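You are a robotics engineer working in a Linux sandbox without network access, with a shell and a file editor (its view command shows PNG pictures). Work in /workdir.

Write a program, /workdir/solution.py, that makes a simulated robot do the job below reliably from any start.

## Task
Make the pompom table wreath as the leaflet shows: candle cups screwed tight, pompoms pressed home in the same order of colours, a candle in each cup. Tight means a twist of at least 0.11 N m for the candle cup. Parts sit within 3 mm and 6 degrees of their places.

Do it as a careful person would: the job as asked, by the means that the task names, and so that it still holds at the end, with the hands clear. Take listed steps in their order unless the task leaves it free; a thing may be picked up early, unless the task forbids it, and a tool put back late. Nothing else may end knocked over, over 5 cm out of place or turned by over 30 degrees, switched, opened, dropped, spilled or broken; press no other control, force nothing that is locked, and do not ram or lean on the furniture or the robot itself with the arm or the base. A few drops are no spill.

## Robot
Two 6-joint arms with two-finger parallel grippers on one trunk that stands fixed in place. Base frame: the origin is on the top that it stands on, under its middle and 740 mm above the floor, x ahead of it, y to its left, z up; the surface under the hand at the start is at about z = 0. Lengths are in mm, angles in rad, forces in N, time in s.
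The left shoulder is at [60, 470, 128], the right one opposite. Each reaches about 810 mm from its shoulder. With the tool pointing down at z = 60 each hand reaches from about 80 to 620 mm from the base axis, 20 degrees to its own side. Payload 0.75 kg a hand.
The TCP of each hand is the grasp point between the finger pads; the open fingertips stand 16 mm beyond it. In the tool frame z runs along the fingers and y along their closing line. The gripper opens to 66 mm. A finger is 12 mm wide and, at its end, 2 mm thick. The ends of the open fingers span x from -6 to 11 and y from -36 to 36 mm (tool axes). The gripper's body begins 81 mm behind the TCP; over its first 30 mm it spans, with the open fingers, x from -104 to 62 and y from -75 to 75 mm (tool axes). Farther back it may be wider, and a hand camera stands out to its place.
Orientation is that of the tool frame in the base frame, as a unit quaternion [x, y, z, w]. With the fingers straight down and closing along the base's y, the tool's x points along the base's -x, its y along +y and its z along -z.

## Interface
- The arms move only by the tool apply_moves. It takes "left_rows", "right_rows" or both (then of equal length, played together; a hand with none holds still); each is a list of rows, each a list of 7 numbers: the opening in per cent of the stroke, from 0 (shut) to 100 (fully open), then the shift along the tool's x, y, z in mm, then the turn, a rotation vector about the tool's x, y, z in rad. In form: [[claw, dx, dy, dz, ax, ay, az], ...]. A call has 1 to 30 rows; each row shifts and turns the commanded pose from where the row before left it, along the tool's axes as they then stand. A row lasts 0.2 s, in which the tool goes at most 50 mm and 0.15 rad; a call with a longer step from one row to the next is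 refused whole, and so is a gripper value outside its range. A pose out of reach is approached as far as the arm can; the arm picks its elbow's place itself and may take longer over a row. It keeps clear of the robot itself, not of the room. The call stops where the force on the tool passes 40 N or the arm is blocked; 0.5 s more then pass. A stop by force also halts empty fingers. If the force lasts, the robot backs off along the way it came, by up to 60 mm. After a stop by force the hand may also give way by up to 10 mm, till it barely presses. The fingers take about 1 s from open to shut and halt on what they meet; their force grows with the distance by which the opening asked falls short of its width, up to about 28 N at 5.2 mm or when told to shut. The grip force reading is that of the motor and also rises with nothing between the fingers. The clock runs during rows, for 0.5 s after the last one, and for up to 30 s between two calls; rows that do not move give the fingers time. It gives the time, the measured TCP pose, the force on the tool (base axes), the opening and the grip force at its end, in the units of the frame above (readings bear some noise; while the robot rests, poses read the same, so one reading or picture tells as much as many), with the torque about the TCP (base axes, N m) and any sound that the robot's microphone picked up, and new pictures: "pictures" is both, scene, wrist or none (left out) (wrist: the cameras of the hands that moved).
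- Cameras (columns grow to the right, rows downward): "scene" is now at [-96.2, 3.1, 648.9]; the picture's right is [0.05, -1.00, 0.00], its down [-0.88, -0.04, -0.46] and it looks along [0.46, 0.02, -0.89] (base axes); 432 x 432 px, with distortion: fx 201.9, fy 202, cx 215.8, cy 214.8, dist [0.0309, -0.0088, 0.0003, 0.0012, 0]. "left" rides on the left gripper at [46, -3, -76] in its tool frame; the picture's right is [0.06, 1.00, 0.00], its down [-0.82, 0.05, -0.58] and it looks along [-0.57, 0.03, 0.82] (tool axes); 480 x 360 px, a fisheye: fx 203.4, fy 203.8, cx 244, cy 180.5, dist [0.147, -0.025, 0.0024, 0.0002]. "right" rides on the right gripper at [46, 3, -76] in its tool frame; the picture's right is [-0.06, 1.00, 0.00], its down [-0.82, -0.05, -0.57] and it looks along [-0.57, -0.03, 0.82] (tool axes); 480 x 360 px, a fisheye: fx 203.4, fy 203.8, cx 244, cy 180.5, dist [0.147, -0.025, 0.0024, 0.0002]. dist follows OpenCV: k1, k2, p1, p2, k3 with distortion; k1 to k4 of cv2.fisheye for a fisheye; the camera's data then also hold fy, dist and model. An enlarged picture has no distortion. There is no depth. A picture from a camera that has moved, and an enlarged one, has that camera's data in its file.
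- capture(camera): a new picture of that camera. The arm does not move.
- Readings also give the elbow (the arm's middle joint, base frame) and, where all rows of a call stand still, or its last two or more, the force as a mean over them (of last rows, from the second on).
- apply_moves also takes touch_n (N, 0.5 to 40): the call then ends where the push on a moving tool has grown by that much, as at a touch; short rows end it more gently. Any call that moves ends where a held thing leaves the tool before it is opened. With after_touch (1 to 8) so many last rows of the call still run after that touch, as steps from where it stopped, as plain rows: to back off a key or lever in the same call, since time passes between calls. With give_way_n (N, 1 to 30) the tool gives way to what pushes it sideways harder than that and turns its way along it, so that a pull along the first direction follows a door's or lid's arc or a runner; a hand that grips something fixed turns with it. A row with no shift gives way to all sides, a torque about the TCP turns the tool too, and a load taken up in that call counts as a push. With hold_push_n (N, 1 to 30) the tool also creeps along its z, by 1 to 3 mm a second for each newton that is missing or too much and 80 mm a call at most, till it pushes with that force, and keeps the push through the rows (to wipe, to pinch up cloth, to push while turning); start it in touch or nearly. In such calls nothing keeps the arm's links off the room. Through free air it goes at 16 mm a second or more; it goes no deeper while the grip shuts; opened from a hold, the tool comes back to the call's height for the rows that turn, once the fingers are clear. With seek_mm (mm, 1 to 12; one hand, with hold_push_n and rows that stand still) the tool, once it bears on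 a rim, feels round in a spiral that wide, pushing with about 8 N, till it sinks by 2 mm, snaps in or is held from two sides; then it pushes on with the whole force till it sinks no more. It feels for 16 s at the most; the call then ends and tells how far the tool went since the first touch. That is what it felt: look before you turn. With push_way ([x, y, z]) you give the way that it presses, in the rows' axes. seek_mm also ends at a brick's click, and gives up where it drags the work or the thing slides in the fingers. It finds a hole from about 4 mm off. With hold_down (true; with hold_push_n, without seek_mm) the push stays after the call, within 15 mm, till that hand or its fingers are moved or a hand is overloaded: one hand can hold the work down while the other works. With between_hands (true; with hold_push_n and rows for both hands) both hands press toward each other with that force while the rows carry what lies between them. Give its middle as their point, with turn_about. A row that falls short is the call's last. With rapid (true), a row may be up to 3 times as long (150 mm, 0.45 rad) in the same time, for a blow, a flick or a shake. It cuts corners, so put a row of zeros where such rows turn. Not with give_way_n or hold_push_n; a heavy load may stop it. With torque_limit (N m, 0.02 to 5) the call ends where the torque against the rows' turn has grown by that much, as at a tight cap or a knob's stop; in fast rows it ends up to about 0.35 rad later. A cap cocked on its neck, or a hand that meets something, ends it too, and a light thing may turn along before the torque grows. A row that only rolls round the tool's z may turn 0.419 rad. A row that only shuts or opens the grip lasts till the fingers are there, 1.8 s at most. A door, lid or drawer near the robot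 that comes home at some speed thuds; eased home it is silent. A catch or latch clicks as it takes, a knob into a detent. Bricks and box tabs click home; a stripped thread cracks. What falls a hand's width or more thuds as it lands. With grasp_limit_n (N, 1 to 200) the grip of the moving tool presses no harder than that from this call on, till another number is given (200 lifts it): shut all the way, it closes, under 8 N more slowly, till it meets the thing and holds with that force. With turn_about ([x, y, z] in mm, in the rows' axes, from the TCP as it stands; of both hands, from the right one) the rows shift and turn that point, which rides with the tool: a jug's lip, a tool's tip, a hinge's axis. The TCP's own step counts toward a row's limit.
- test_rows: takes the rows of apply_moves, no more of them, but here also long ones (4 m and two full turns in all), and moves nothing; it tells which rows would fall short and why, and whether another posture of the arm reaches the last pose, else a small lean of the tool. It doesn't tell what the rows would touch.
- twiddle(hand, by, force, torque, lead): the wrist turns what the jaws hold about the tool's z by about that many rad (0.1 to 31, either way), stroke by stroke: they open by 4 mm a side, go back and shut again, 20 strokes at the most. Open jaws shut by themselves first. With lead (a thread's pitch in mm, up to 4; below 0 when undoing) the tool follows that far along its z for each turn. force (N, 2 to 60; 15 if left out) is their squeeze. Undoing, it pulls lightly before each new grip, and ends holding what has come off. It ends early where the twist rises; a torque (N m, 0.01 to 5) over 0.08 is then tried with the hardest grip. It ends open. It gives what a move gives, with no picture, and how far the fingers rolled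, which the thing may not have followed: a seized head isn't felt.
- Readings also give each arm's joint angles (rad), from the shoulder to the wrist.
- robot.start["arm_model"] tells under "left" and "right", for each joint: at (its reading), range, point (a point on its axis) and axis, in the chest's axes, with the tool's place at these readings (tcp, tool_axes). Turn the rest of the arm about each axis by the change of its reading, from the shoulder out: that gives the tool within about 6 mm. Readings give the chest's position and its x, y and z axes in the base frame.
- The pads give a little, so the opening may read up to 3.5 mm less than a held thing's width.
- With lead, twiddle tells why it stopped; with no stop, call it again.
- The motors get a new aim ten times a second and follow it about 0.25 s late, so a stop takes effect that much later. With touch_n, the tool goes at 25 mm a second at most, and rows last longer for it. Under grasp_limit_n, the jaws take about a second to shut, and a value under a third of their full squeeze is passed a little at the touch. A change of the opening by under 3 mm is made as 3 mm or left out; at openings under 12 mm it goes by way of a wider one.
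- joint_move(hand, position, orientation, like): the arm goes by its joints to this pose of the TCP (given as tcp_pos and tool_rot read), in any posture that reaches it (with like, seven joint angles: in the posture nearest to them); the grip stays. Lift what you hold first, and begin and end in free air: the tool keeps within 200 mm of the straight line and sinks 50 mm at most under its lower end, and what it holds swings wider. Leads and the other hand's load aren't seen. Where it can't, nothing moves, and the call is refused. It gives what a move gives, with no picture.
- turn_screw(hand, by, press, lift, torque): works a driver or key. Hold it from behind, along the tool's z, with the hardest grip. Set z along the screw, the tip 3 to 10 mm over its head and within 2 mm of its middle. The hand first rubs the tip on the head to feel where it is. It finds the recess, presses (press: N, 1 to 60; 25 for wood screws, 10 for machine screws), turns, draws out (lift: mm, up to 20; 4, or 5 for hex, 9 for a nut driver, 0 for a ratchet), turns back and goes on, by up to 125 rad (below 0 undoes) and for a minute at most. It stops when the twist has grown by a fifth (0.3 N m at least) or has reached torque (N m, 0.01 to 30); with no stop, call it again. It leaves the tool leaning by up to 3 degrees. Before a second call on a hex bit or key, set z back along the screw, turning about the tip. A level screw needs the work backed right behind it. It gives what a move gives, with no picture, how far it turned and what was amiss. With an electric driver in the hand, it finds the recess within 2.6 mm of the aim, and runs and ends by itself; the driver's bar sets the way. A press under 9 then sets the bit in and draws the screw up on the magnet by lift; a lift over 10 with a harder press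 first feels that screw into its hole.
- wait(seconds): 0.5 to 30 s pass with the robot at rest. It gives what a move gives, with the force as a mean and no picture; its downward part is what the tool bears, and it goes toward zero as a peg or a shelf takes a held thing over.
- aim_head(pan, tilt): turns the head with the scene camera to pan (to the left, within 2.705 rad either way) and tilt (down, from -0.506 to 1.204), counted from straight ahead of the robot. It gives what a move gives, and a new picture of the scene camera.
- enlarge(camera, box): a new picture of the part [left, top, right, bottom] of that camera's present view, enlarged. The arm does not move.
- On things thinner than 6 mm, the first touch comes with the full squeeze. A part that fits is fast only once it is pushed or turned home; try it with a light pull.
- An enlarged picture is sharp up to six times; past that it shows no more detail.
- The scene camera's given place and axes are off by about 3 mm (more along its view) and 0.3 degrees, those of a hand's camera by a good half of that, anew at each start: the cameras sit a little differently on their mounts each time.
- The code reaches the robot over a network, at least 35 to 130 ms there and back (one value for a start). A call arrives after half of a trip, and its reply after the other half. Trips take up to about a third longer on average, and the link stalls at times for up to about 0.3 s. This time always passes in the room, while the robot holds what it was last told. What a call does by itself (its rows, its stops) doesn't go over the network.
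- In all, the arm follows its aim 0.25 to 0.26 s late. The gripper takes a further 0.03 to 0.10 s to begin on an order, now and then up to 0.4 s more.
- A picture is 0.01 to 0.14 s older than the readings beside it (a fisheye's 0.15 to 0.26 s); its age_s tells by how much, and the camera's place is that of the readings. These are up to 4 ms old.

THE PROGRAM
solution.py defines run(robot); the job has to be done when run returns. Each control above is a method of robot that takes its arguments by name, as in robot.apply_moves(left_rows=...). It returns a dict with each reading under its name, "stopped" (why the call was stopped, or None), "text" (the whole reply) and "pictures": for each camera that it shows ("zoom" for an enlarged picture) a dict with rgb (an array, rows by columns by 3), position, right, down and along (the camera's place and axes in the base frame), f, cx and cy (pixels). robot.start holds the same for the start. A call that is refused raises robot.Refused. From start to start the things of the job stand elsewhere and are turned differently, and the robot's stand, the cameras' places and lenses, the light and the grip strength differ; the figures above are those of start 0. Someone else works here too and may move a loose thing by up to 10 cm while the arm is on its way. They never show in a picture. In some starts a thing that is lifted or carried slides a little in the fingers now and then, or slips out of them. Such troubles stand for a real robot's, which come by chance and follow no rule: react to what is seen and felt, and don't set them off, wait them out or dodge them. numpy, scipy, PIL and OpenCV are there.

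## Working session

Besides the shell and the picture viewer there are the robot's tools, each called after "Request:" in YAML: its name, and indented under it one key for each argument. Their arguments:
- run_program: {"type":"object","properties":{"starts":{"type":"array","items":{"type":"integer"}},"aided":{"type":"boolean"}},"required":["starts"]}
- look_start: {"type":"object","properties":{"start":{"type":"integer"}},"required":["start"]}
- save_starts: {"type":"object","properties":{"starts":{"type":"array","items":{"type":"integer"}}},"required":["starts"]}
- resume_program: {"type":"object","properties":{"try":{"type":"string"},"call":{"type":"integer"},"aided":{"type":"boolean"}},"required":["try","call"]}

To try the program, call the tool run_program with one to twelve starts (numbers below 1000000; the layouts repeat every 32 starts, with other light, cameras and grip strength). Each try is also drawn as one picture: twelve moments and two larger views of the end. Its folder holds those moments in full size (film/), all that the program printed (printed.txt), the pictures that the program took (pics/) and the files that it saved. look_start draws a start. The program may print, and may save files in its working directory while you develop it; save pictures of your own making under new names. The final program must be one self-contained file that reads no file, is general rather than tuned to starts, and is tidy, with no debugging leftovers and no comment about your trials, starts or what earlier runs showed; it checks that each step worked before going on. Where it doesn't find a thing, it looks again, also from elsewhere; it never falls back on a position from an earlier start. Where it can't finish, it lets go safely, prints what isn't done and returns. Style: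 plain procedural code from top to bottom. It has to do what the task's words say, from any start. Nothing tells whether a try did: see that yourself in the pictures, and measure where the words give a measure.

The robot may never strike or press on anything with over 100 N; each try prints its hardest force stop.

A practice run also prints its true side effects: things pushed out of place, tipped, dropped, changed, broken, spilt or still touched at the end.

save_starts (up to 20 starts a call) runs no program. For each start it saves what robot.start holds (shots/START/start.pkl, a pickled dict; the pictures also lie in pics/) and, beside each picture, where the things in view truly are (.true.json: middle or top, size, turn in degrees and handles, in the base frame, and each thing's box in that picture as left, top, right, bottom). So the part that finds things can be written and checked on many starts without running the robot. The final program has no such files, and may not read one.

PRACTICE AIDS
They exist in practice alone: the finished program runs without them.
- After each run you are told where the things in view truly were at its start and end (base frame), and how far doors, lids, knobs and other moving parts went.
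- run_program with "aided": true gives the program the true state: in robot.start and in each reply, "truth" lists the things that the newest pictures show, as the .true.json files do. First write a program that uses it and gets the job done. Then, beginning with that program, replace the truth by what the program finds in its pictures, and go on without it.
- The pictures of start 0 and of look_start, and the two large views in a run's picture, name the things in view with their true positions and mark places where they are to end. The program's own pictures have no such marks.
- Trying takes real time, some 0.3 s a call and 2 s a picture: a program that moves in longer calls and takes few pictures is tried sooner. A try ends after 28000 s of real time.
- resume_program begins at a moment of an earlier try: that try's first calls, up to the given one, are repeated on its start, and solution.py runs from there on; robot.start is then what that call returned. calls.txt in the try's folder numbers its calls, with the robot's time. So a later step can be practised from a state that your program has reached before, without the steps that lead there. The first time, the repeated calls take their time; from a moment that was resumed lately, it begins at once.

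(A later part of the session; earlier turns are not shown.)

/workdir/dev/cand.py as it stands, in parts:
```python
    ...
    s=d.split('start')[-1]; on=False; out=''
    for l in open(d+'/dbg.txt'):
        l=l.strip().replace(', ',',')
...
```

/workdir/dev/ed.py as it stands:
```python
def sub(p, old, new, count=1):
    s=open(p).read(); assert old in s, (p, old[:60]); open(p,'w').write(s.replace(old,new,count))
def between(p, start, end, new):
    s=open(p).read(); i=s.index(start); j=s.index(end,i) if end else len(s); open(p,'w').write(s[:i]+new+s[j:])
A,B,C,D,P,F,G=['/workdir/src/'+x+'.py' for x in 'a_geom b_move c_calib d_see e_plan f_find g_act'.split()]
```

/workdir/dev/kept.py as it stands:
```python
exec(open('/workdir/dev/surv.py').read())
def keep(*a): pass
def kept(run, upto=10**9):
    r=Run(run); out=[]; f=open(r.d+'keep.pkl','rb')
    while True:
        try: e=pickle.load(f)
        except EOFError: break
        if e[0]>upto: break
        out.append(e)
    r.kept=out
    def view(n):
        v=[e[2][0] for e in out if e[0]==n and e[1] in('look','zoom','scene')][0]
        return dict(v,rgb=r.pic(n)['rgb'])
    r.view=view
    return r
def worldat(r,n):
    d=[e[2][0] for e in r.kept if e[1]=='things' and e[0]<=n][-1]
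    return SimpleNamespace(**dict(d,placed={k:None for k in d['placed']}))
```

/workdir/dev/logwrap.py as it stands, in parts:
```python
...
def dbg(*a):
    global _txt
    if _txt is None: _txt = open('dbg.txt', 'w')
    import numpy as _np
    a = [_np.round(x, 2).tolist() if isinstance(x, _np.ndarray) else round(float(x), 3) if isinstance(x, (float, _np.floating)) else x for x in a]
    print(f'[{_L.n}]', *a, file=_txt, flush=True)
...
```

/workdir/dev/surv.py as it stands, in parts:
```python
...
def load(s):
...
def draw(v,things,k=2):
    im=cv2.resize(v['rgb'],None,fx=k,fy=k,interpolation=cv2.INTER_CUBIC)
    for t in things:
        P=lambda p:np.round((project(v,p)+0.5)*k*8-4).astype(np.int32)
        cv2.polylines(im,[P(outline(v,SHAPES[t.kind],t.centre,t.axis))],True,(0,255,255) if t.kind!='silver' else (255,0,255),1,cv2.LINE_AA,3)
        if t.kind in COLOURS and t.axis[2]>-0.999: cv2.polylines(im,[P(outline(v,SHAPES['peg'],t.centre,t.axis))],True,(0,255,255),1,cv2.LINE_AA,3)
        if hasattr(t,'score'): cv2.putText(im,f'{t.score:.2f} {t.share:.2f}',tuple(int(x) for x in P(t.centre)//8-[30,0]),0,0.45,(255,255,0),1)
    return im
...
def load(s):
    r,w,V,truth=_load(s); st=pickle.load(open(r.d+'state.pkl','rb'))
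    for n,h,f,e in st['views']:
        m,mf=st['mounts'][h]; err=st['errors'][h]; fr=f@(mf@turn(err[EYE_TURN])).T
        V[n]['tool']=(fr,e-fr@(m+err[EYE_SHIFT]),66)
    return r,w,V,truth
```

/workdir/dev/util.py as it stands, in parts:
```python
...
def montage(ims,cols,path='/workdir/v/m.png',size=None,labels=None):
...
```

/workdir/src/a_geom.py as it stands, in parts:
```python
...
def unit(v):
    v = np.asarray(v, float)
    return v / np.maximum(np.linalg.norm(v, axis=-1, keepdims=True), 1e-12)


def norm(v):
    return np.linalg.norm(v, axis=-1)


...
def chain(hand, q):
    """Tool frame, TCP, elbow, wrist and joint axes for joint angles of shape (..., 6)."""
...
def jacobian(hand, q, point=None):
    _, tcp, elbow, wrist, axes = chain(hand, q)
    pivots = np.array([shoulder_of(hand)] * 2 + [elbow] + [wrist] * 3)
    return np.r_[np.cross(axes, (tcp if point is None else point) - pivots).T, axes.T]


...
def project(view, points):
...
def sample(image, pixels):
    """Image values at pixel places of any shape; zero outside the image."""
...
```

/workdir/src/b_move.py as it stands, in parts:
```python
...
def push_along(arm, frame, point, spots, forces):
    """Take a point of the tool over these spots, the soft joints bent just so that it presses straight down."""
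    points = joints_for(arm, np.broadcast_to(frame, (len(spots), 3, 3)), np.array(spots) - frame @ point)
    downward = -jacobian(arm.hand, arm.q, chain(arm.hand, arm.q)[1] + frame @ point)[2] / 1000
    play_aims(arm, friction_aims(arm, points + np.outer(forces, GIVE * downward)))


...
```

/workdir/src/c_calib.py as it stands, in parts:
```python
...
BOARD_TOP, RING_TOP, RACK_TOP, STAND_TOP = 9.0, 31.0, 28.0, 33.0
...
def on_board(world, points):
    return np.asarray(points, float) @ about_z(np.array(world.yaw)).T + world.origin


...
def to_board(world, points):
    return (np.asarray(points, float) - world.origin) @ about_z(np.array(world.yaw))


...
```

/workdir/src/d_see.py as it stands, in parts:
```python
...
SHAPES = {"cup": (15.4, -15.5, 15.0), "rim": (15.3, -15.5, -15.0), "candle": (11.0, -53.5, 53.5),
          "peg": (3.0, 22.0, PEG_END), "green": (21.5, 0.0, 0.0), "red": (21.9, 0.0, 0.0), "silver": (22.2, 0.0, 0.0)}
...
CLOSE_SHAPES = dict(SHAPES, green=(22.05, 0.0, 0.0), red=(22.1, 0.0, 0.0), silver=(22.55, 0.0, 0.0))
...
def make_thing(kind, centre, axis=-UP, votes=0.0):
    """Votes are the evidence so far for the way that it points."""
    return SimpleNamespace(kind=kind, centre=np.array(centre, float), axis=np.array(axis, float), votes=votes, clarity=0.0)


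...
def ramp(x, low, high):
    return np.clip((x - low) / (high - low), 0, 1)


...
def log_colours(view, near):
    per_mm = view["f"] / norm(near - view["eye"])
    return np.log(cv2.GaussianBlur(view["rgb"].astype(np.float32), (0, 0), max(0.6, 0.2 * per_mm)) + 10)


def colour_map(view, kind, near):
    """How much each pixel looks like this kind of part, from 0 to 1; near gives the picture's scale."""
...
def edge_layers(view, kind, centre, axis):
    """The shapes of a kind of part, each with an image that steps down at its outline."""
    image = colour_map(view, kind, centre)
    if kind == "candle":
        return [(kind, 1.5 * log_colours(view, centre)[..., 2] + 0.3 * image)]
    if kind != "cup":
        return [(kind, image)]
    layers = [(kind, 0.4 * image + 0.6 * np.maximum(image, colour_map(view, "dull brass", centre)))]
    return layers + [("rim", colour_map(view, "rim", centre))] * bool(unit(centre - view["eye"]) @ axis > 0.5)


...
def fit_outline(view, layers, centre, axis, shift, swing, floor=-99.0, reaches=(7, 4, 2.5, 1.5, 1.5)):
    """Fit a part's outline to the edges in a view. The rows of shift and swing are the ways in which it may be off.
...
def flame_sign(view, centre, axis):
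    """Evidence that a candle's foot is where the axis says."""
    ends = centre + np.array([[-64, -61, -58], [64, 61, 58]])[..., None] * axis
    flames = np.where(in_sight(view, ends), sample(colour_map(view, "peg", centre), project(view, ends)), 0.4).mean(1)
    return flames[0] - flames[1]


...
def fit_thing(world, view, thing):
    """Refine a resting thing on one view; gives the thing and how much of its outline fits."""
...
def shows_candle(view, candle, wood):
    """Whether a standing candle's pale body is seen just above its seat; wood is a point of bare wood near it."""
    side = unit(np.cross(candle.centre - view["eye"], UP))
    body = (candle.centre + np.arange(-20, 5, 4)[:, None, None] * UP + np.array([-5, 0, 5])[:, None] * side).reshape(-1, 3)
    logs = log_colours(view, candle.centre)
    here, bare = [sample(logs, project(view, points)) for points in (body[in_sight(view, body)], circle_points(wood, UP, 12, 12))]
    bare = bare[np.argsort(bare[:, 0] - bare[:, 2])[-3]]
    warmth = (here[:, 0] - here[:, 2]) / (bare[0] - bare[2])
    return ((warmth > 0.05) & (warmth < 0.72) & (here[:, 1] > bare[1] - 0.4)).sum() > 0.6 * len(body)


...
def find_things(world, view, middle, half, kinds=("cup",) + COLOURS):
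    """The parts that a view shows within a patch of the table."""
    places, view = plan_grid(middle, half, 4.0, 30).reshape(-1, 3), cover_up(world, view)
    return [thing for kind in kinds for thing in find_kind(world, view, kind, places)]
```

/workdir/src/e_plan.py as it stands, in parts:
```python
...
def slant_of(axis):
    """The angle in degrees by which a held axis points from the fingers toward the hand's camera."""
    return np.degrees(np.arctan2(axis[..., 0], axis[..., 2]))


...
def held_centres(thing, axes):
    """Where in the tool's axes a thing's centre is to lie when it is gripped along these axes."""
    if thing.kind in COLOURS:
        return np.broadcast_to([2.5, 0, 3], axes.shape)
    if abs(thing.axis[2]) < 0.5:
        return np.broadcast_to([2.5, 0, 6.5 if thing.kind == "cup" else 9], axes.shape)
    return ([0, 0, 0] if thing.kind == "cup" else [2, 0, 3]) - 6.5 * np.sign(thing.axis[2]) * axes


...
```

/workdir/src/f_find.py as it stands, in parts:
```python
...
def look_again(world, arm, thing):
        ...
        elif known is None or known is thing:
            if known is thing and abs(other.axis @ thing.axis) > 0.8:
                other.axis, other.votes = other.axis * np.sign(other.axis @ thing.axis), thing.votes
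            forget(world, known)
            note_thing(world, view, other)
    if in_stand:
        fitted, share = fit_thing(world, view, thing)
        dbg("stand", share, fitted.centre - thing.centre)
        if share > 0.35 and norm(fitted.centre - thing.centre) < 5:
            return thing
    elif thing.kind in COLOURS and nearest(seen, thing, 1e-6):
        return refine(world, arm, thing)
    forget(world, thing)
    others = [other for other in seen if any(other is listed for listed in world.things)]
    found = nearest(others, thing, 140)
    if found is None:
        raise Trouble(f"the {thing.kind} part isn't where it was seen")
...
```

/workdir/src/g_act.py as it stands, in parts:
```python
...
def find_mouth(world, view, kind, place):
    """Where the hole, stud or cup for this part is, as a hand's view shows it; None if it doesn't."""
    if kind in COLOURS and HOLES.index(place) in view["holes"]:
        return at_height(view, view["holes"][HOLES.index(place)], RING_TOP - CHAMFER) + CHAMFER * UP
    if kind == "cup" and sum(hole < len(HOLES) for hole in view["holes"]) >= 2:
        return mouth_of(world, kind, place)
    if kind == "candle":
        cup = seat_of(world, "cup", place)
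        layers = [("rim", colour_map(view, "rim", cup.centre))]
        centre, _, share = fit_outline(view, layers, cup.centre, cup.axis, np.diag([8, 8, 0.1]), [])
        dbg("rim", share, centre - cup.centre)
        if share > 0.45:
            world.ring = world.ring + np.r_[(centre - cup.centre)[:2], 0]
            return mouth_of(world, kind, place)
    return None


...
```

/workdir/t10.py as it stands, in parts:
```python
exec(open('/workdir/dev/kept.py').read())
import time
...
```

```bash
cd /workdir; cat src/c_calib.py
```

```text
# ---------------------------------------------------------------------------------------------------------------------
# The kit's board, in its own axes: the origin under the ring's middle, x away from the robot.

BOARD_TOP, RING_TOP, RACK_TOP, STAND_TOP = 9.0, 31.0, 28.0, 33.0
RING_RADIUS, RING_INNER, RING_OUTER = 118.0, 91.0, 145.0
CHAMFER = 1.2
PLACE_ANGLES = np.radians(22.5 * np.arange(16))
PLACES = np.c_[RING_RADIUS * np.cos(PLACE_ANGLES), RING_RADIUS * np.sin(PLACE_ANGLES), np.full(16, RING_TOP)]
STUDS = [2, 6, 10, 14]
HOLES = [place for place in range(16) if place not in STUDS]
RING_HOLES = PLACES[HOLES]
RACK_HOLES = np.array([[x, y, RACK_TOP] for y in (205, 280, -205, -280) for x in (-115, -40, 35)])
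STAND_HOLES = np.array([[x, y, STAND_TOP] for y in (365, -365) for x in (-90, 10)])
# Blocks, each as its middle, its half sizes and its top: the mat, racks and stands, and what stands around the board.
BLOCKS = ([((7.5, 0), (182.5, 440), BOARD_TOP)] + [((-40, y), (95, 18), RACK_TOP) for y in (205, 280, -205, -280)]
          + [((-40, y), (75, 22), STAND_TOP) for y in (365, -365)])
CLUTTER = [((297, 351), (101, 139), 72), ((326, 320), (72, 90), 125), ((0, 900), (600, 210), 250), ((0, -900), (600, 210), 250)]
LEAFLET = np.array([[200, -214, 0], [200, 214, 0], [355, 214, 258], [355, -214, 258]], float)
# The leaflet's steps in their order, each with its places on the ring.
STEPS = {"cup": STUDS, "green": [3, 7, 11, 15], "red": [12, 4, 8, 0], "silver": [1, 5, 9, 13], "candle": STUDS}


def on_board(world, points):
    return np.asarray(points, float) @ about_z(np.array(world.yaw)).T + world.origin


def on_ring(ring, points):
    return np.asarray(points, float) @ about_z(np.array(ring[2])).T + [ring[0], ring[1], 0]


def all_holes(world, ring):
    """The middles of the dark spots that the holes make, which lie a little below their rims."""
    return np.r_[on_ring(ring, RING_HOLES) - CHAMFER * UP, on_board(world, RACK_HOLES) - 0.6 * UP]


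def to_board(world, points):
    return (np.asarray(points, float) - world.origin) @ about_z(np.array(world.yaw))


def plan_grid(middle, half, step, z):
    """Points of a level patch, as an image whose columns run along x and rows along y."""
    xs = middle[0] + np.arange(-half[0], half[0] + step / 2, step)
    ys = middle[1] + np.arange(-half[1], half[1] + step / 2, step)
    return np.stack(np.broadcast_arrays(xs[None, :], ys[:, None], np.array(float(z))), -1)


def disc(radius):
    return cv2.getStructuringElement(cv2.MORPH_ELLIPSE, (2 * int(radius) + 1,) * 2)


def find_holes(view, middle, half):
    """Pixel places of the small dark round spots in the wood, looked for in a plan of the picture."""
    step = 0.75
    grid = plan_grid(middle, half, step, RING_TOP)
    plan = cv2.GaussianBlur(sample(view["rgb"], project(view, grid)).astype(np.float32), (0, 0), 1.0)
    red = plan[..., 0]
    around = cv2.morphologyEx(red, cv2.MORPH_CLOSE, np.ones((19, 19), np.uint8))
    wood = (red > 1.3 * plan[..., 2]) & (plan[..., 1] > 0.62 * red) & (red > 60)
    _, labels, stats, _ = cv2.connectedComponentsWithStats((red < 0.78 * around).astype(np.uint8))
    found = []
    for label, (x, y, w, h, area) in enumerate(stats):
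        if not (14 < area < 150 and max(w, h) < 17 and 6 <= x < red.shape[1] - w - 6 and 6 <= y < red.shape[0] - h - 6):
            continue
        box = slice(y - 6, y + h + 6), slice(x - 6, x + w + 6)
        core = cv2.dilate((labels[box] == label).astype(np.uint8), disc(2))
        rim = cv2.dilate(core, disc(3)) > core
        level = np.median(red[box][rim])
        weight = np.clip(1 - red[box] / level - 0.08, 0, 0.25) * core
        if wood[box][rim].mean() > 0.97 and red[box][rim].min() > 0.75 * level and weight.sum() > 3:
            found.append(np.tensordot(weight, grid[box], 2) / weight.sum())
    found = np.reshape(found, (-1, 3))
    found = found[unit(view["eye"] - found)[:, 2] > 0.38]
    return project(view, found)


def hand_view(arm, picture, error=None):
    error = arm.error if error is None else error
    frame, tcp = tool_pose(arm, error=error)
    return dict(picture, frame=frame @ arm.mount_frame @ turn(error[EYE_TURN]),
                eye=tcp + frame @ (arm.mount + error[EYE_SHIFT]), tool=(frame, tcp, arm.width))


def rough_pairs(seen, model):
    """Pair seen hole places with the model's, allowing for a shift, turn and stretch of the whole plan."""
    seen, model = seen[:, 0] + 1j * seen[:, 1], model[:, 0] + 1j * model[:, 1]
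    best = (0, None)
    near = np.argwhere(np.abs(seen[:, None] - model) < 50)
    for i, j in near:
        for k, m in near:
            if k <= i or abs(seen[k] - seen[i]) < 80:
                continue
            stretch = (model[m] - model[j]) / (seen[k] - seen[i])
            if abs(stretch - 1) < 0.2:
                gaps = np.abs((model[j] + stretch * (seen - seen[i]))[:, None] - model)
                score = np.clip(1 - (gaps.min(1) / 9) ** 2, 0, 1).sum() - 3 * abs(stretch - 1)
                if score > best[0]:
                    best = (score, gaps)
    if best[0] < 4.5:
        return np.zeros((0, 2), int)
    return np.c_[np.arange(len(seen)), best[1].argmin(1)][best[1].min(1) < 9]


def fit_errors(predict, error, spread, pixels, noise):
    """Iterated Kalman step: the error vector for which the predicted pixel places are the seen ones."""
    estimate, weight = error, np.ones(len(pixels))
    steps = np.sqrt(np.diag(spread)) * 0.01 + 1e-7
    for _ in range(4):
        here = predict(estimate)
        slope = np.stack([(predict(estimate + d) - here).ravel() / d.sum() for d in np.diag(steps)], -1)
        gain = spread @ slope.T @ np.linalg.inv(slope @ spread @ slope.T + np.diag(np.repeat(noise ** 2 / weight, 2)))
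        estimate = error + gain @ ((pixels - here).ravel() + slope @ (estimate - error))
        misses = norm(predict(estimate) - pixels)
        weight = 1 / (1 + (misses / (3 * noise)) ** 2) ** 2
    return estimate, (np.eye(len(error)) - gain @ slope) @ spread, misses


def learn_from(world, arm, picture):
    """Refine the arm's error model and the ring's place on the holes in a hand picture; gives the true view."""
    view = hand_view(arm, picture)
    model = all_holes(world, world.ring)
    model[[HOLES.index(place) for _, place in world.placed if place in HOLES]] = 1e4
    rough = np.trace(arm.spread[ZEROS, ZEROS]) > 0.1 * (ERROR_SPREAD[ZEROS] ** 2).sum()
    pixels = find_holes(view, world.origin, (200, 350))
    seen = at_height(view, pixels, RING_TOP - 2)
    if rough:
        pairs = rough_pairs(seen, model)
    else:
        gaps = norm(seen[:, None, :2] - model[:, :2])
        pairs = np.c_[np.arange(len(seen)), gaps.argmin(1)][gaps.min(1) < 12]
    view["holes"] = {}
    if len(pairs):
        def predict(both):
            return project(hand_view(arm, picture, both[3:]), all_holes(world, both[:3])[pairs[:, 1]])

        both, spread, misses = fit_errors(predict, np.r_[world.ring, arm.error], block_diag(world.ring_spread, arm.spread),
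                                          pixels[pairs[:, 0]], 0.3)
        if np.median(misses) < 0.8:
            world.ring, world.ring_spread, arm.error, arm.spread = both[:3], spread[:3, :3], both[3:], spread[3:, 3:]
            view = hand_view(arm, picture)
            view["holes"] = {int(j): pixels[i] for (i, j), miss in zip(pairs, misses) if miss < 2}
        dbg("learn", arm.hand, len(pixels), len(pairs), np.median(misses), misses.max(), "pre", norm(seen[pairs[:, 0], :2] - model[pairs[:, 1], :2]).mean(), 'ring', world.ring * [1, 1, 57.3])
    return view


def ring_touched(world):
    world.ring_spread = world.ring_spread + np.diag([2.0, 2.0, 0.015]) ** 2


def look(world, arm):
    take_reading(arm, arm.robot.wait(seconds=0.5))
    view = learn_from(world, arm, arm.robot.capture(camera=arm.hand)["pictures"][arm.hand])
    keep("look", view)
    return view


def zoom(robot, camera, view, points):
    """An enlarged picture of the part of a camera's view that holds these points."""
    pixels, size = project(view, points), np.array(view["rgb"].shape[1::-1])
    half = np.clip(np.ptp(pixels, axis=0).max() / 2 + 6, 36, size.min() / 2)
    middle = np.clip((pixels.min(0) + pixels.max(0)) / 2, half, size - half)
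    box = np.round(np.r_[middle - half, middle + half]).astype(int).tolist()
    return robot.enlarge(camera=camera, box=box)["pictures"]["zoom"]


def zoom_hand(arm, points):
    view = hand_view(arm, zoom(arm.robot, arm.hand, hand_view(arm, arm.lens), points))
    keep("zoom", view)
    return view


def scene_view(world, picture, error=None):
    error = world.scene_error if error is None else error
    return dict(picture, frame=turn(error[:3]) @ given_frame(picture), eye=np.array(picture["position"]) + error[3:])


def zoom_scene(world, points):
    view = scene_view(world, zoom(world.robot, "scene", world.scene, points))
    keep("scene", view)
    return view


def find_board(world):
    """Find the ring in the scene picture, take the board's axes from its holes and true up the scene camera."""
    world.scene_error = np.zeros(6)
    picture = world.robot.capture(camera="scene")["pictures"]["scene"]
    world.scene = scene_view(world, picture)
    step = 4.0
    grid = plan_grid((400, 0), (400, 600), step, RING_TOP)
    plan = sample(picture["rgb"], project(world.scene, grid)).astype(np.float32) + 8
    radius = step * np.hypot(*np.mgrid[-42:43, -42:43])
    band = ((radius > RING_INNER) & (radius < RING_OUTER)).astype(np.float32)
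    beside = ((radius > RING_INNER - 35) & (radius < RING_OUTER + 18)) * (1 - band)
    score = cv2.filter2D(np.log(plan[..., 0] / plan[..., 2]), -1, band / band.sum() - beside / beside.sum())
    world.origin, world.yaw = grid[np.unravel_index(score.argmax(), score.shape)] * [1, 1, 0], 0.0
    close = zoom_scene(world, on_board(world, PLACES * [1.15, 1.15, 1]))
    seen = at_height(close, find_holes(close, world.origin, (150, 150)), RING_TOP)[:, :2]
    seen = seen[np.abs(norm(seen - world.origin[:2]) - RING_RADIUS) < 12]
    if len(seen) < 7:
        return False
    world.origin[:2] = np.linalg.lstsq(np.c_[2 * seen, np.ones(len(seen))], (seen ** 2).sum(1), rcond=None)[0][:2]
    angles = np.arctan2(*(seen - world.origin[:2]).T[::-1])
    rough = np.angle(np.exp(4j * angles).sum()) / 4
    world.yaw = rough + np.angle(np.exp(16j * (angles - rough)).sum()) / 16
    world.ring, world.ring_spread = np.r_[world.origin[:2], world.yaw], np.diag([0.2, 0.2, 0.001]) ** 2
    model = all_holes(world, world.ring)
    views = [close] + [zoom_scene(world, on_board(world, RACK_HOLES[part])) for part in (slice(6), slice(6, 12))]
    points, directions = [], []
    for view in views:
        pixels = find_holes(view, world.origin, (150, 320))
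        gaps = norm(at_height(view, pixels, RING_TOP - 2)[:, None, :2] - model[:, :2])
        points += list(model[gaps.argmin(1)][gaps.min(1) < 9])
        directions += list(rays(view, pixels)[gaps.min(1) < 9])
    pixels = project(close, close["eye"] + np.array(directions))
    spread = np.diag(np.array([0.006] * 3 + [5.0] * 3) ** 2)
    world.scene_error, _, misses = fit_errors(lambda e: project(scene_view(world, close, e), points), np.zeros(6), spread,
                                              pixels, 0.4)
    world.scene = scene_view(world, picture)
    dbg("board", world.origin, world.yaw, len(points), np.median(misses), misses.max(), world.scene_error * [57, 57, 57, 1, 1, 1])
    return np.median(misses) < 1.2
```

```bash
cd /workdir; cat > dev/cviews.py <<'E'
exec(open('/workdir/dev/kept.py').read())
import sys,re
out=[]
for d in sorted(glob.glob('/workdir/runs/017_start*')):
    r=kept(d); s=d.split('start')[-1]
    cy=max(t['centre'][1] for t in r.by[0][3]['truth'] if 'battery' in t['name'])-365
    txt=open(d+'/dbg.txt').read().splitlines()
    def tr(n,w): return [dict(t,c=on_board(w,np.array(t['centre'])-[384,cy,0])) for t in r.by[n][3].get('truth',[]) if 'battery' in t['name']]
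    for k,e in enumerate(r.kept):
        if e[1]=='load' and e[2][0].kind=='candle':
            w=worldat(r,e[0]); out.append(('hand',s,e[0],r.view(e[0]),e[2][1],w,tr(e[0],w)))
    last=None; seen=set()
    for l in txt:
        n=int(l[1:l.index(']')]) if l[0]=='[' else 0
        if '] PICK' in l: last=l if ' can(' in l else None
        elif last and ('] stand ' in l or 'TROUBLE the candle' in l):
            m=max(e[0] for e in r.kept if e[0]<=n and e[1]=='look'); w=worldat(r,m)
            c=np.array([float(x) for x in re.search(r'can\(([-\d.]+),([-\d.]+),([-\d.]+)',last).groups()])
            if tuple(c) not in seen: out.append(('stand' if '] stand ' in l else 'table',s,m,r.view(m),make_thing('candle',on_board(w,c)),w,tr(m,w)))
            seen.add(tuple(c)); last=None
pickle.dump(out,open('/workdir/cviews.pkl','wb'))
import collections; print(collections.Counter(o[0] for o in out))
E
python dev/cviews.py
cat > dev/t11.py <<'E'
exec(open('/workdir/dev/kept.py').read())
V=pickle.load(open('/workdir/cviews.pkl','rb'))
T=[v for v in V if v[0]=='table']
ims=[];lab=[]
for tag,s,n,v,th,w,tr in T[:8]:
    w.things=[]
    f=find_things(w,v,th.centre,(130,130),['candle'])
    print(s,n,np.round(to_board(w,th.centre)),[(np.round(to_board(w,t['c'])).tolist(),t['tilt']) for t in tr if norm(t['c']-th.centre)<200],[np.round(to_board(w,t.centre)) for t in f])
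    ims+= [draw(v,[th]+f,1), np.dstack([(colour_map(v,'candle',th.centre)*255).astype(np.uint8)]*3)]; lab+=[f'{s}:{n}','']
montage(ims,4,labels=lab)
E
python dev/t11.py
```

```text
Counter({'hand': 59, 'stand': 48, 'table': 8})
0 802 [-260.  228.   54.] [([-262.0, 228.0, 63.0], 0)] []
12 917 [-260. -319.   54.] [([-261.0, -316.0, 63.0], 0)] []
13 813 [-260. -216.   54.] [([-259.0, -214.0, 63.0], 0)] []
19 971 [-262.  230.   54.] [([-264.0, 231.0, 63.0], 0)] []
27 994 [-261. -274.   54.] [([-265.0, -275.0, 63.0], 0)] []
3 994 [-258. -215.   54.] [([-258.0, -212.0, 63.0], 0)] []
3 1092 [-102.  199.   39.] [([-101.0, 81.0, 105.0], 0)] []
3 1436 [-102.  199.   39.] [([-101.0, 81.0, 105.0], 0)] []
```

View /workdir/v/m.png

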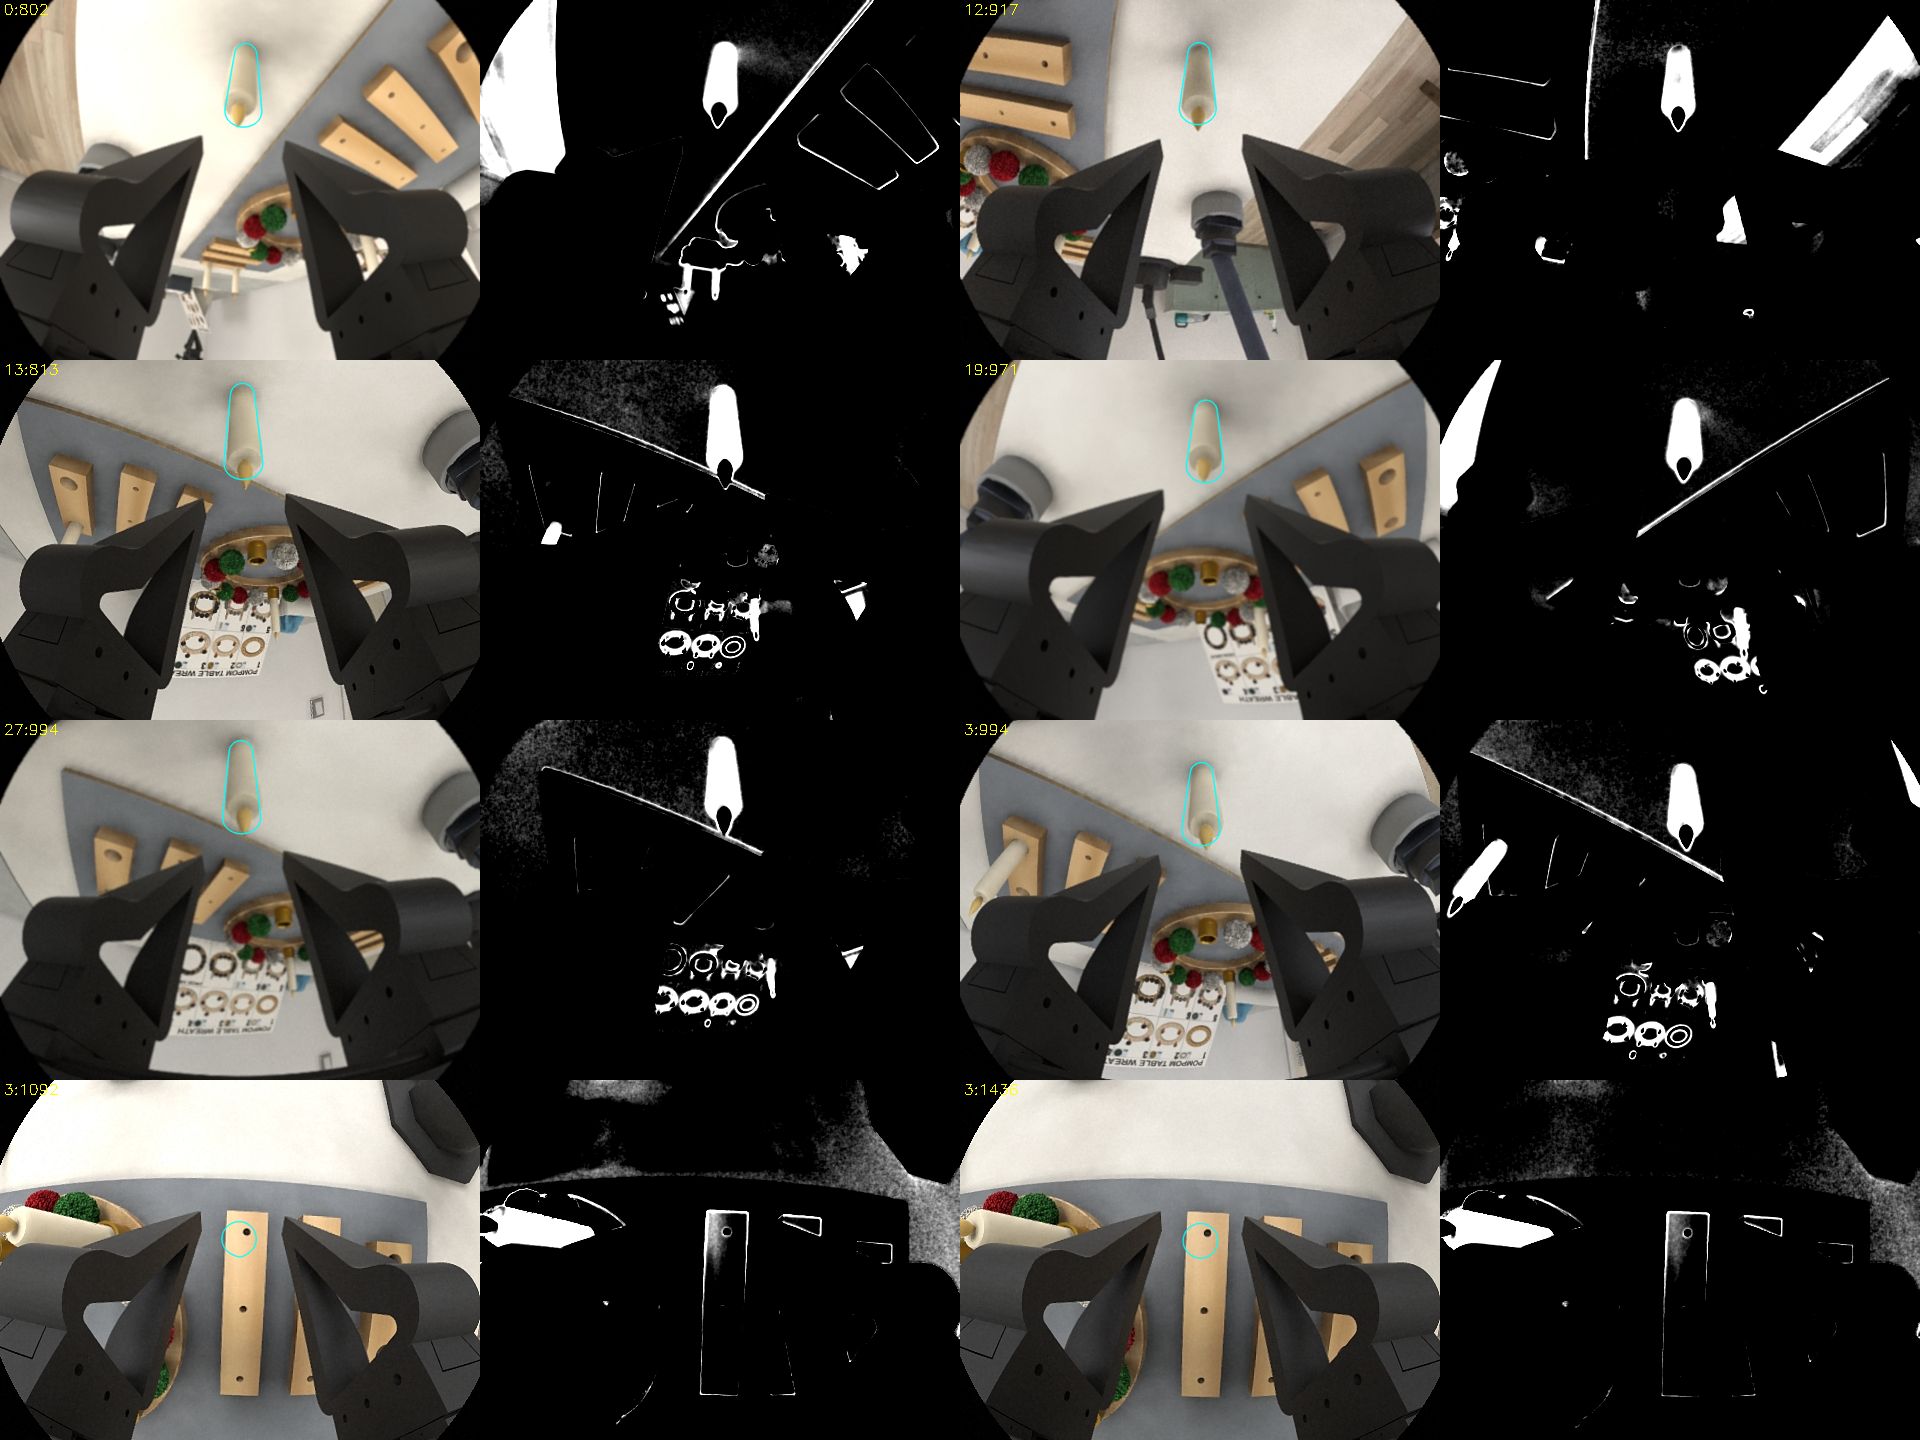

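```bash
cd /workdir; cat > dev/t11.py <<'E'
exec(open('/workdir/dev/kept.py').read())
V=pickle.load(open('/workdir/cviews.pkl','rb'))
def own_map(view,centre,axis):
    logs=log_colours(view,centre); tint=logs[...,::2]-logs[...,1:2]
    body=centre+np.outer(np.arange(-25,46,5),axis)
    own=np.median(sample(tint,project(view,body)),0)
    return ramp(norm(tint-own),0.16,0.03)
ims=[];lab=[]
pick=[v for v in V if v[0]=='table'][:2]+[v for v in V if v[0]=='stand'][5:40:12]+[v for v in V if v[0]=='hand' and (v[1],v[2]) in (('11',969),('17',813),('0',884))]
for tag,s,n,v,th,w,tr in pick:
    ims+= [draw(v,[th],1)[:360], np.dstack([(own_map(v,th.centre,th.axis)*255).astype(np.uint8)]*3)[:360]]; lab+=[f'{s}:{n}','']
montage(ims,4,labels=lab)
E
python dev/t11.py
```

```text
(no output)
```

View /workdir/v/m.png

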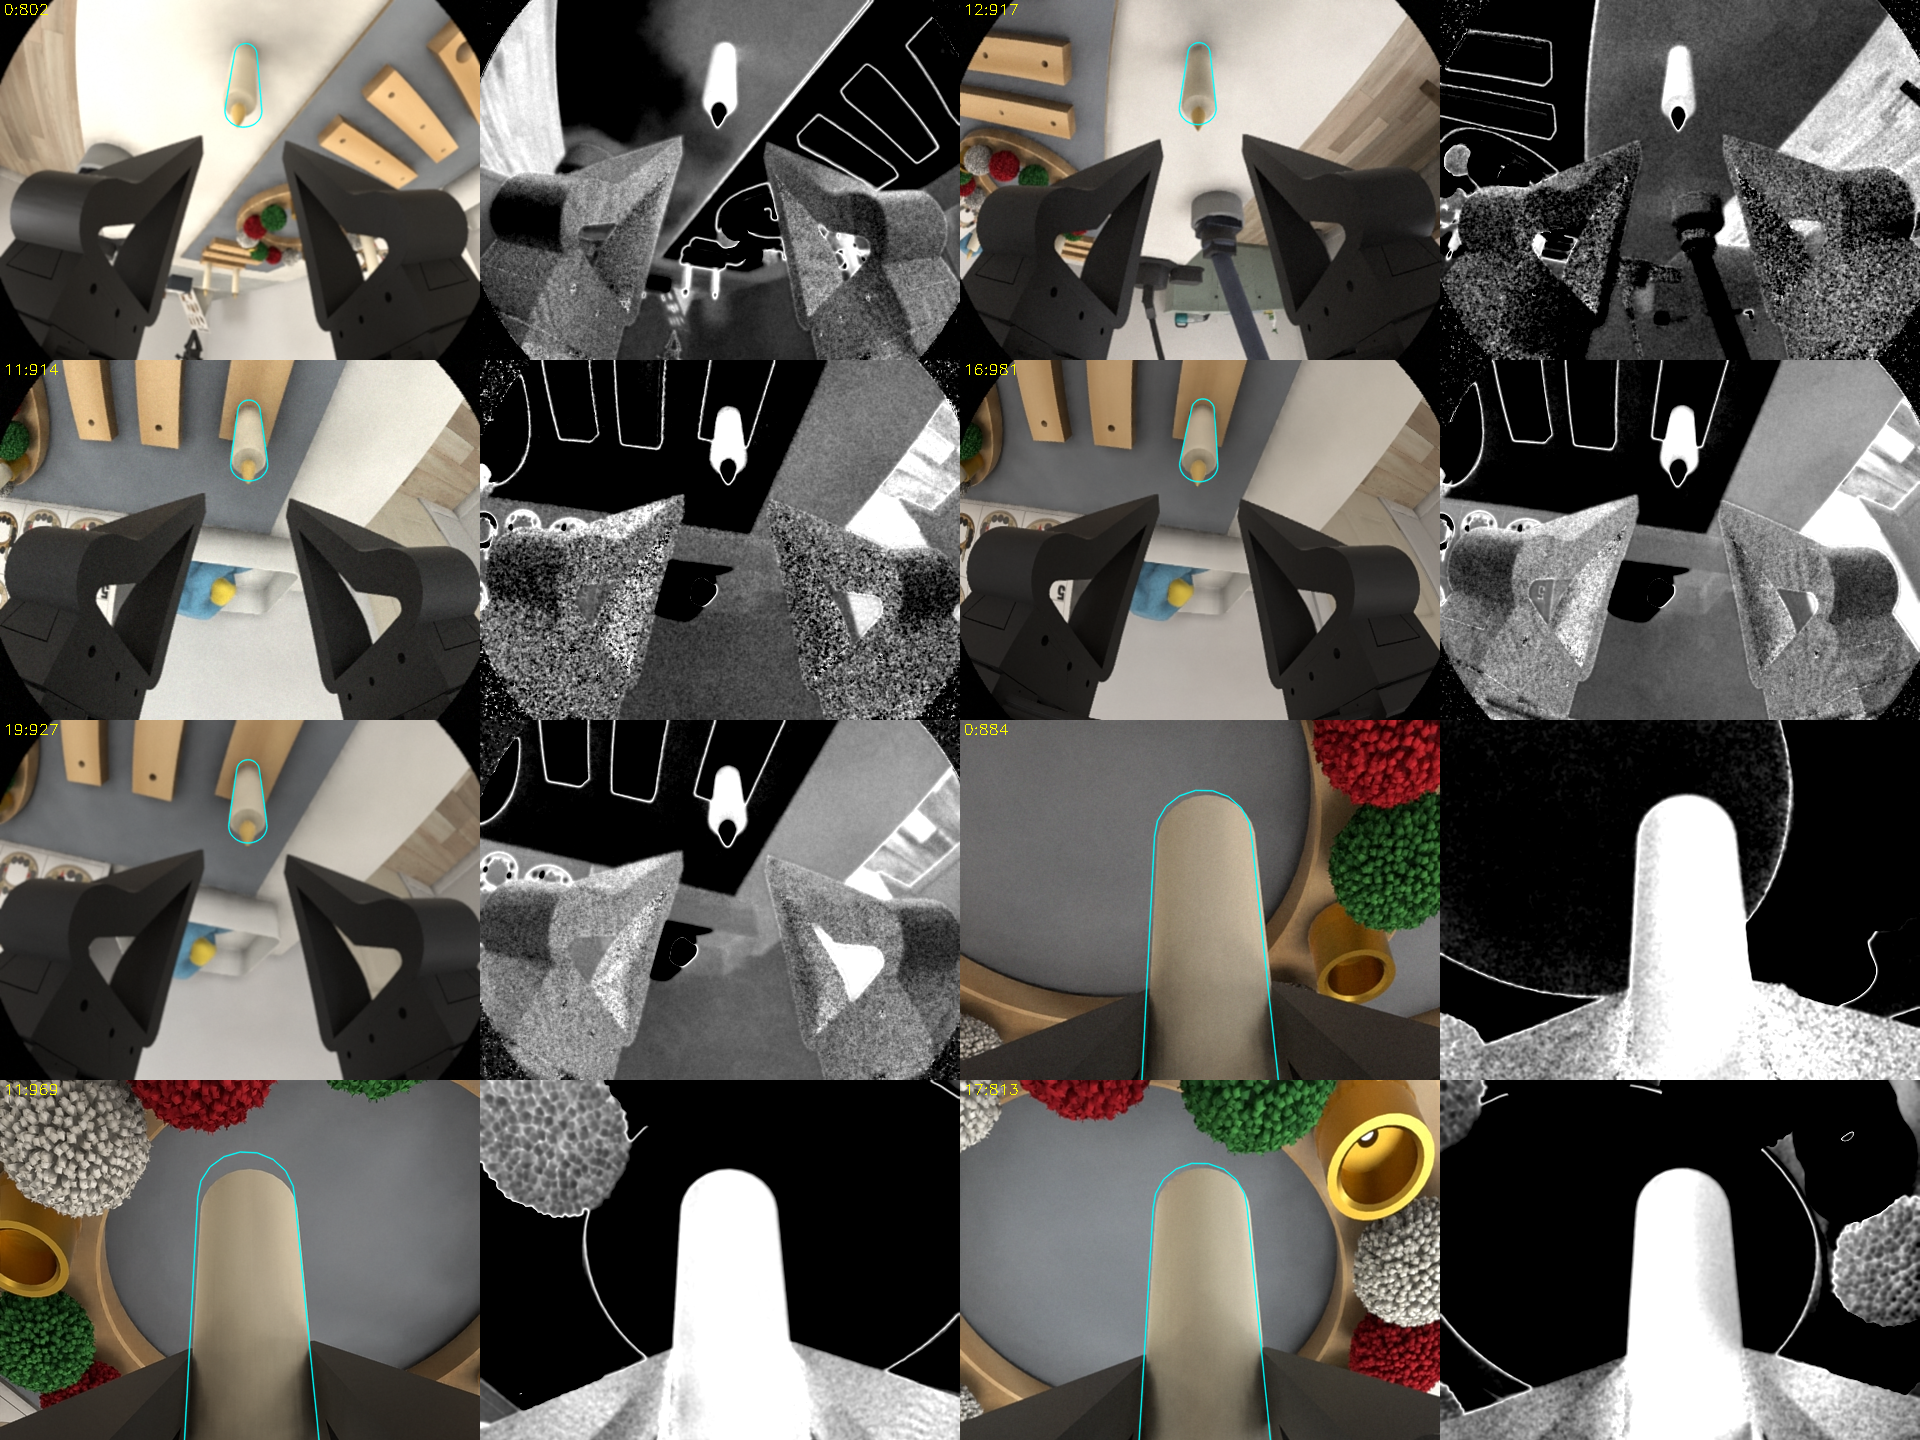

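```bash
cd /workdir; grep -n "53\.5\|\"candle\"" src/*.py | cut -c1-190; python - <<'E'
exec(open('dev/ed.py').read())
sub(D,'''    image = colour_map(view, kind, centre)
    if kind == "candle":
        return [(kind, 1.5 * log_colours(view, centre)[..., 2] + 0.3 * image)]
''','''    if kind == "candle":
        logs = log_colours(view, centre)
        tints = logs[..., ::2] - logs[..., 1:2]
        own = np.median(sample(tints, project(view, centre + np.outer(np.arange(-25, 36, 5), axis))), 0)
        return [(kind, ramp(norm(tints - own), 0.16, 0.03))]
    image = colour_map(view, kind, centre)
''')
E
cat > dev/t11.py <<'E'
exec(open('/workdir/dev/kept.py').read())
V=pickle.load(open('/workdir/cviews.pkl','rb'))
for r,top in ((11,-53.5),(11,-49),(11,-46.5),(11,-44.5),(11,-42.5),(10.7,-46.5),(11.3,-46.5)):
    SHAPES['candle']=CLOSE_SHAPES['candle']=(r,top,53.5); R=[]
    for tag,s,n,v,th,w,tr in V:
        if tag=='stand':
            f,sh=fit_thing(w,v,th); u=unit((th.centre-v['eye'])*[1,1,0]); d=f.centre-th.centre
            R.append([sh,d@u,np.cross(u,d)[2]])
    print(r,top,np.round(np.mean(R,0),2),np.round(np.std(R,0),2),np.round(np.min(R,0),2))
E
python dev/t11.py
```

```text
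src/c_calib.py:20:STEPS = {"cup": STUDS, "green": [3, 7, 11, 15], "red": [12, 4, 8, 0], "silver": [1, 5, 9, 13], "candle": STUDS}
src/d_see.py:8:SHAPES = {"cup": (15.4, -15.5, 15.0), "rim": (15.3, -15.5, -15.0), "candle": (11.0, -53.5, 53.5),
src/d_see.py:32:    height = {"cup": 15.5, "candle": CANDLE_SEAT - RING_TOP + 53.5}.get(kind, BALL + 1)
src/d_see.py:38:    return on_ring(world.ring, PLACES[place]) + {"cup": 10, "candle": 31}.get(kind, 0) * UP
src/d_see.py:93:    if kind == "candle":
src/d_see.py:138:    if kind == "candle":
src/d_see.py:307:    level = thing.kind == "candle" or np.ptp(around) == 0
src/d_see.py:309:    floor = thing.centre[2] - 27 if thing.kind == "candle" and thing.axis[2] < -0.5 else -99
src/d_see.py:341:    if share > 0.35 and (kind != "candle" or abs(flame_sign(view, thing.centre, thing.axis)) > 0.3):
src/d_see.py:351:    smeared = cv2.blur(image, (15, 15) if kind != "candle" else (7, 7))
src/d_see.py:354:        centres = centres[sample(smeared, project(view, centres)) > (0.6 if kind in ("candle", "silver") else 0.25)]
src/d_see.py:364:        if kind == "candle":
src/d_see.py:379:    edges += [outline(view, (12.5, -66, 28), thing.centre, thing.axis) for thing in all_things(world) if thing.kind == "candle"]
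src/e_plan.py:4:WIDTH = {"cup": 31.0, "candle": 21.0, "green": 41.0, "red": 41.0, "silver": 41.0}
src/e_plan.py:5:OPENING = {"cup": 48.0, "candle": 40.0, "green": 57.0, "red": 57.0, "silver": 57.0}
src/e_plan.py:6:HOVER = {"cup": 65.0, "candle": 90.0, "green": 65.0, "red": 65.0, "silver": 65.0}
src/e_plan.py:7:DESCENT = {"cup": 28.0, "candle": 65.0, "green": 32.0, "red": 32.0, "silver": 32.0}
src/e_plan.py:9:REST_SLOPES = {"cup": {0: 0, 15: 1, 90: 4, 45: 9, 135: 12, 180: 14}, "candle": {0: 0, 90: 1, 60: 9, 120: 12},
src/e_plan.py:27:        stations = {"cup": [(0, 22)], "candle": [(t, 13) for t in range(-60, 50, 13)]}.get(load.kind, [(0, 22), (34, 4)])
src/e_plan.py:43:    flame = 18 * (thing.kind == "candle")
src/e_plan.py:121:    low, best, high, sideways = {"cup": (-7, 0, 7, 0.1), "candle": (-10, 20, 60, 0.1)}.get(kind, (21, 33, 60, 0.45))
src/f_find.py:58:        candle = make_thing("candle", on_board(world, hole * [1, 1, 0] + (BOARD_TOP + 53.5) * UP))
src/f_find.py:74:    filled = {place: kind for kind, place in world.placed if kind != "candle"}
src/f_find.py:112:        if missing(world, "candle") > 0:
src/f_find.py:113:            for thing in find_things(world, view, middle, (108, 108), ["candle"]):
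src/f_find.py:156:    in_stand = thing.kind == "candle" and norm((stand - thing.centre)[:2]) < 5
src/f_find.py:158:    if thing.kind == "candle" and not in_stand:
src/f_find.py:160:        kinds = ("candle",) + kinds
src/f_find.py:188:    if thing.kind == "candle":
src/f_find.py:208:    return thing.centre + {"cup": 15.5, "candle": 53.5}.get(thing.kind, PEG_END) * thing.axis
src/f_find.py:237:    mouth, radius = mouth_of(world, load.kind, place), 15 if load.kind == "candle" else 9
src/g_act.py:9:DEPTHS = {"cup": (7, 5.5, 5.5), "candle": (21, 16, 16), "ball": (11, 9, 6.5)}
src/g_act.py:86:    for things in (wanted, [thing for thing in neighbours if thing.kind != "candle"], neighbours):
src/g_act.py:120:    if kind == "candle":
src/g_act.py:303:    elif kind == "candle":
src/g_act.py:388:    for place in [place for kind, place in world.placed if kind == "candle"]:
src/g_act.py:389:        candle = seat_of(world, "candle", place)
src/g_act.py:394:            world.done.discard(("candle", place))
src/g_act.py:395:            del world.placed["candle", place]
11 -53.5 [ 0.86 -3.12 -0.03] [0.06 1.38 0.25] [ 0.68 -5.01 -0.72]
11 -49 [ 0.86 -1.11 -0.02] [0.02 0.47 0.25] [ 0.81 -2.01 -0.71]
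11 -46.5 [ 0.86  0.39 -0.02] [0.02 0.48 0.25] [ 0.8  -0.65 -0.69]
11 -44.5 [ 0.85  1.64 -0.01] [0.02 0.51 0.25] [ 0.79  0.44 -0.7 ]
11 -42.5 [0.83 2.94 0.  ] [0.02 0.55 0.26] [ 0.76  1.72 -0.7 ]
10.7 -46.5 [ 0.85  0.38 -0.02] [0.02 0.54 0.24] [ 0.8  -0.86 -0.67]
11.3 -46.5 [ 0.86  0.46 -0.02] [0.02 0.44 0.26] [ 0.82 -0.47 -0.75]
```

```bash
cd /workdir; python - <<'E'
exec(open('dev/ed.py').read())
sub(D,'"candle": (11.0, -53.5, 53.5)','"candle": (11.0, -50.0, 50.0)')
sub(D,'CANDLE_SEAT - RING_TOP + 53.5','CANDLE_SEAT - RING_TOP + 50')
sub(D,'np.array([[-64, -61, -58], [64, 61, 58]])','np.array([[-63, -60, -57], [63, 60, 57]])')
sub(D,'thing.centre[2] - 27 if','thing.centre[2] - 23.5 if')
sub(D,'(12.5, -66, 28)','(12.5, -70, 30)')
sub(D,'np.arange(-20, 5, 4)','np.arange(-16, 9, 4)')
sub(P,'range(-60, 50, 13)','range(-64, 45, 13)')
sub(P,'flame = 18 *','flame = 25 *')
sub(P,'else [2, 0, 3]) - 6.5','else [2, 0, 5]) - 6.5')
sub(F,'(BOARD_TOP + 53.5)','(BOARD_TOP + 50)')
sub(F,'"candle": 53.5}','"candle": 50.0}')
sub(F,'if share > 0.35 and norm(fitted.centre - thing.centre) < 5:','if share > 0.35 and norm(fitted.centre - thing.centre) < 8:')
sub(C,'level = np.median(red[box][rim])','level = np.median(red[box][rim]) + 1e-3')
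sub(B,'''    downward = -jacobian(arm.hand, arm.q, chain(arm.hand, arm.q)[1] + frame @ point)[2] / 1000
''','''    frame, tcp = chain(arm.hand, arm.q)[:2]
    downward = -jacobian(arm.hand, arm.q, tcp + frame @ point)[2] / 1000
''')
E
cat > dev/t11.py <<'E'
exec(open('/workdir/dev/kept.py').read())
V=pickle.load(open('/workdir/cviews.pkl','rb'))
R=[]
for tag,s,n,v,th,w,tr in V:
    th.centre=th.centre+3.5*th.axis
    if tag=='hand':
        frame,tcp,_=v['tool']
        c,a,sh=fit_outline(v,edge_layers(v,'candle',th.centre,th.axis),th.centre,th.axis,np.diag([5,1,5])@frame.T,0.15*frame[:,1],reaches=(9,6,4,2.5,1.5,1.5))
        t=min(tr,key=lambda t:norm(t['c']-c)); e=frame.T@(c-12.5*a-t['c'])
        R.append([sh,*e,np.degrees(np.arccos(-a[2]))-t['tilt'],slant_of(frame.T@a)-slant_of(frame.T@th.axis)])
    if tag=='table':
        w.things=[]; f=find_things(w,v,th.centre,(130,130),['candle'])
        print(s,n,[(np.round(to_board(w,t['c'])).tolist(),t['tilt']) for t in tr if norm(t['c']-th.centre)<200],[(np.round(to_board(w,t.centre)),t.axis,round(t.clarity,1)) for t in f])
print(np.round(np.mean(R,0),2),np.round(np.std(R,0),2),np.round(np.min(R,0),2),np.round(np.max(R,0),2),sep='\n')
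E
python dev/t11.py
```

```text
0 802 [([-262.0, 228.0, 63.0], 0)] [(array([-263.,  228.,   50.]), array([ 1.85722252e-04,  1.09953743e-04, -9.99999977e-01]), np.float64(1.2))]
12 917 [([-261.0, -316.0, 63.0], 0)] [(array([-261., -316.,   50.]), array([-1.31139247e-04,  1.09938092e-05, -9.99999991e-01]), np.float64(1.3))]
13 813 [([-259.0, -214.0, 63.0], 0)] [(array([-259., -214.,   50.]), array([-1.32731510e-06, -7.72632128e-05, -9.99999997e-01]), np.float64(1.4))]
19 971 [([-264.0, 231.0, 63.0], 0)] []
27 994 [([-265.0, -275.0, 63.0], 0)] []
3 994 [([-258.0, -212.0, 63.0], 0)] []
3 1092 [([-101.0, 81.0, 105.0], 0)] []
3 1436 [([-101.0, 81.0, 105.0], 0)] []
[ 1.    0.46 -0.02 -2.48 -0.47 -0.26]
[0.   0.9  0.64 1.   0.9  1.57]
[ 1.   -1.72 -1.96 -4.01 -3.75 -4.18]
[1.   3.68 1.48 0.16 1.31 5.4 ]
```

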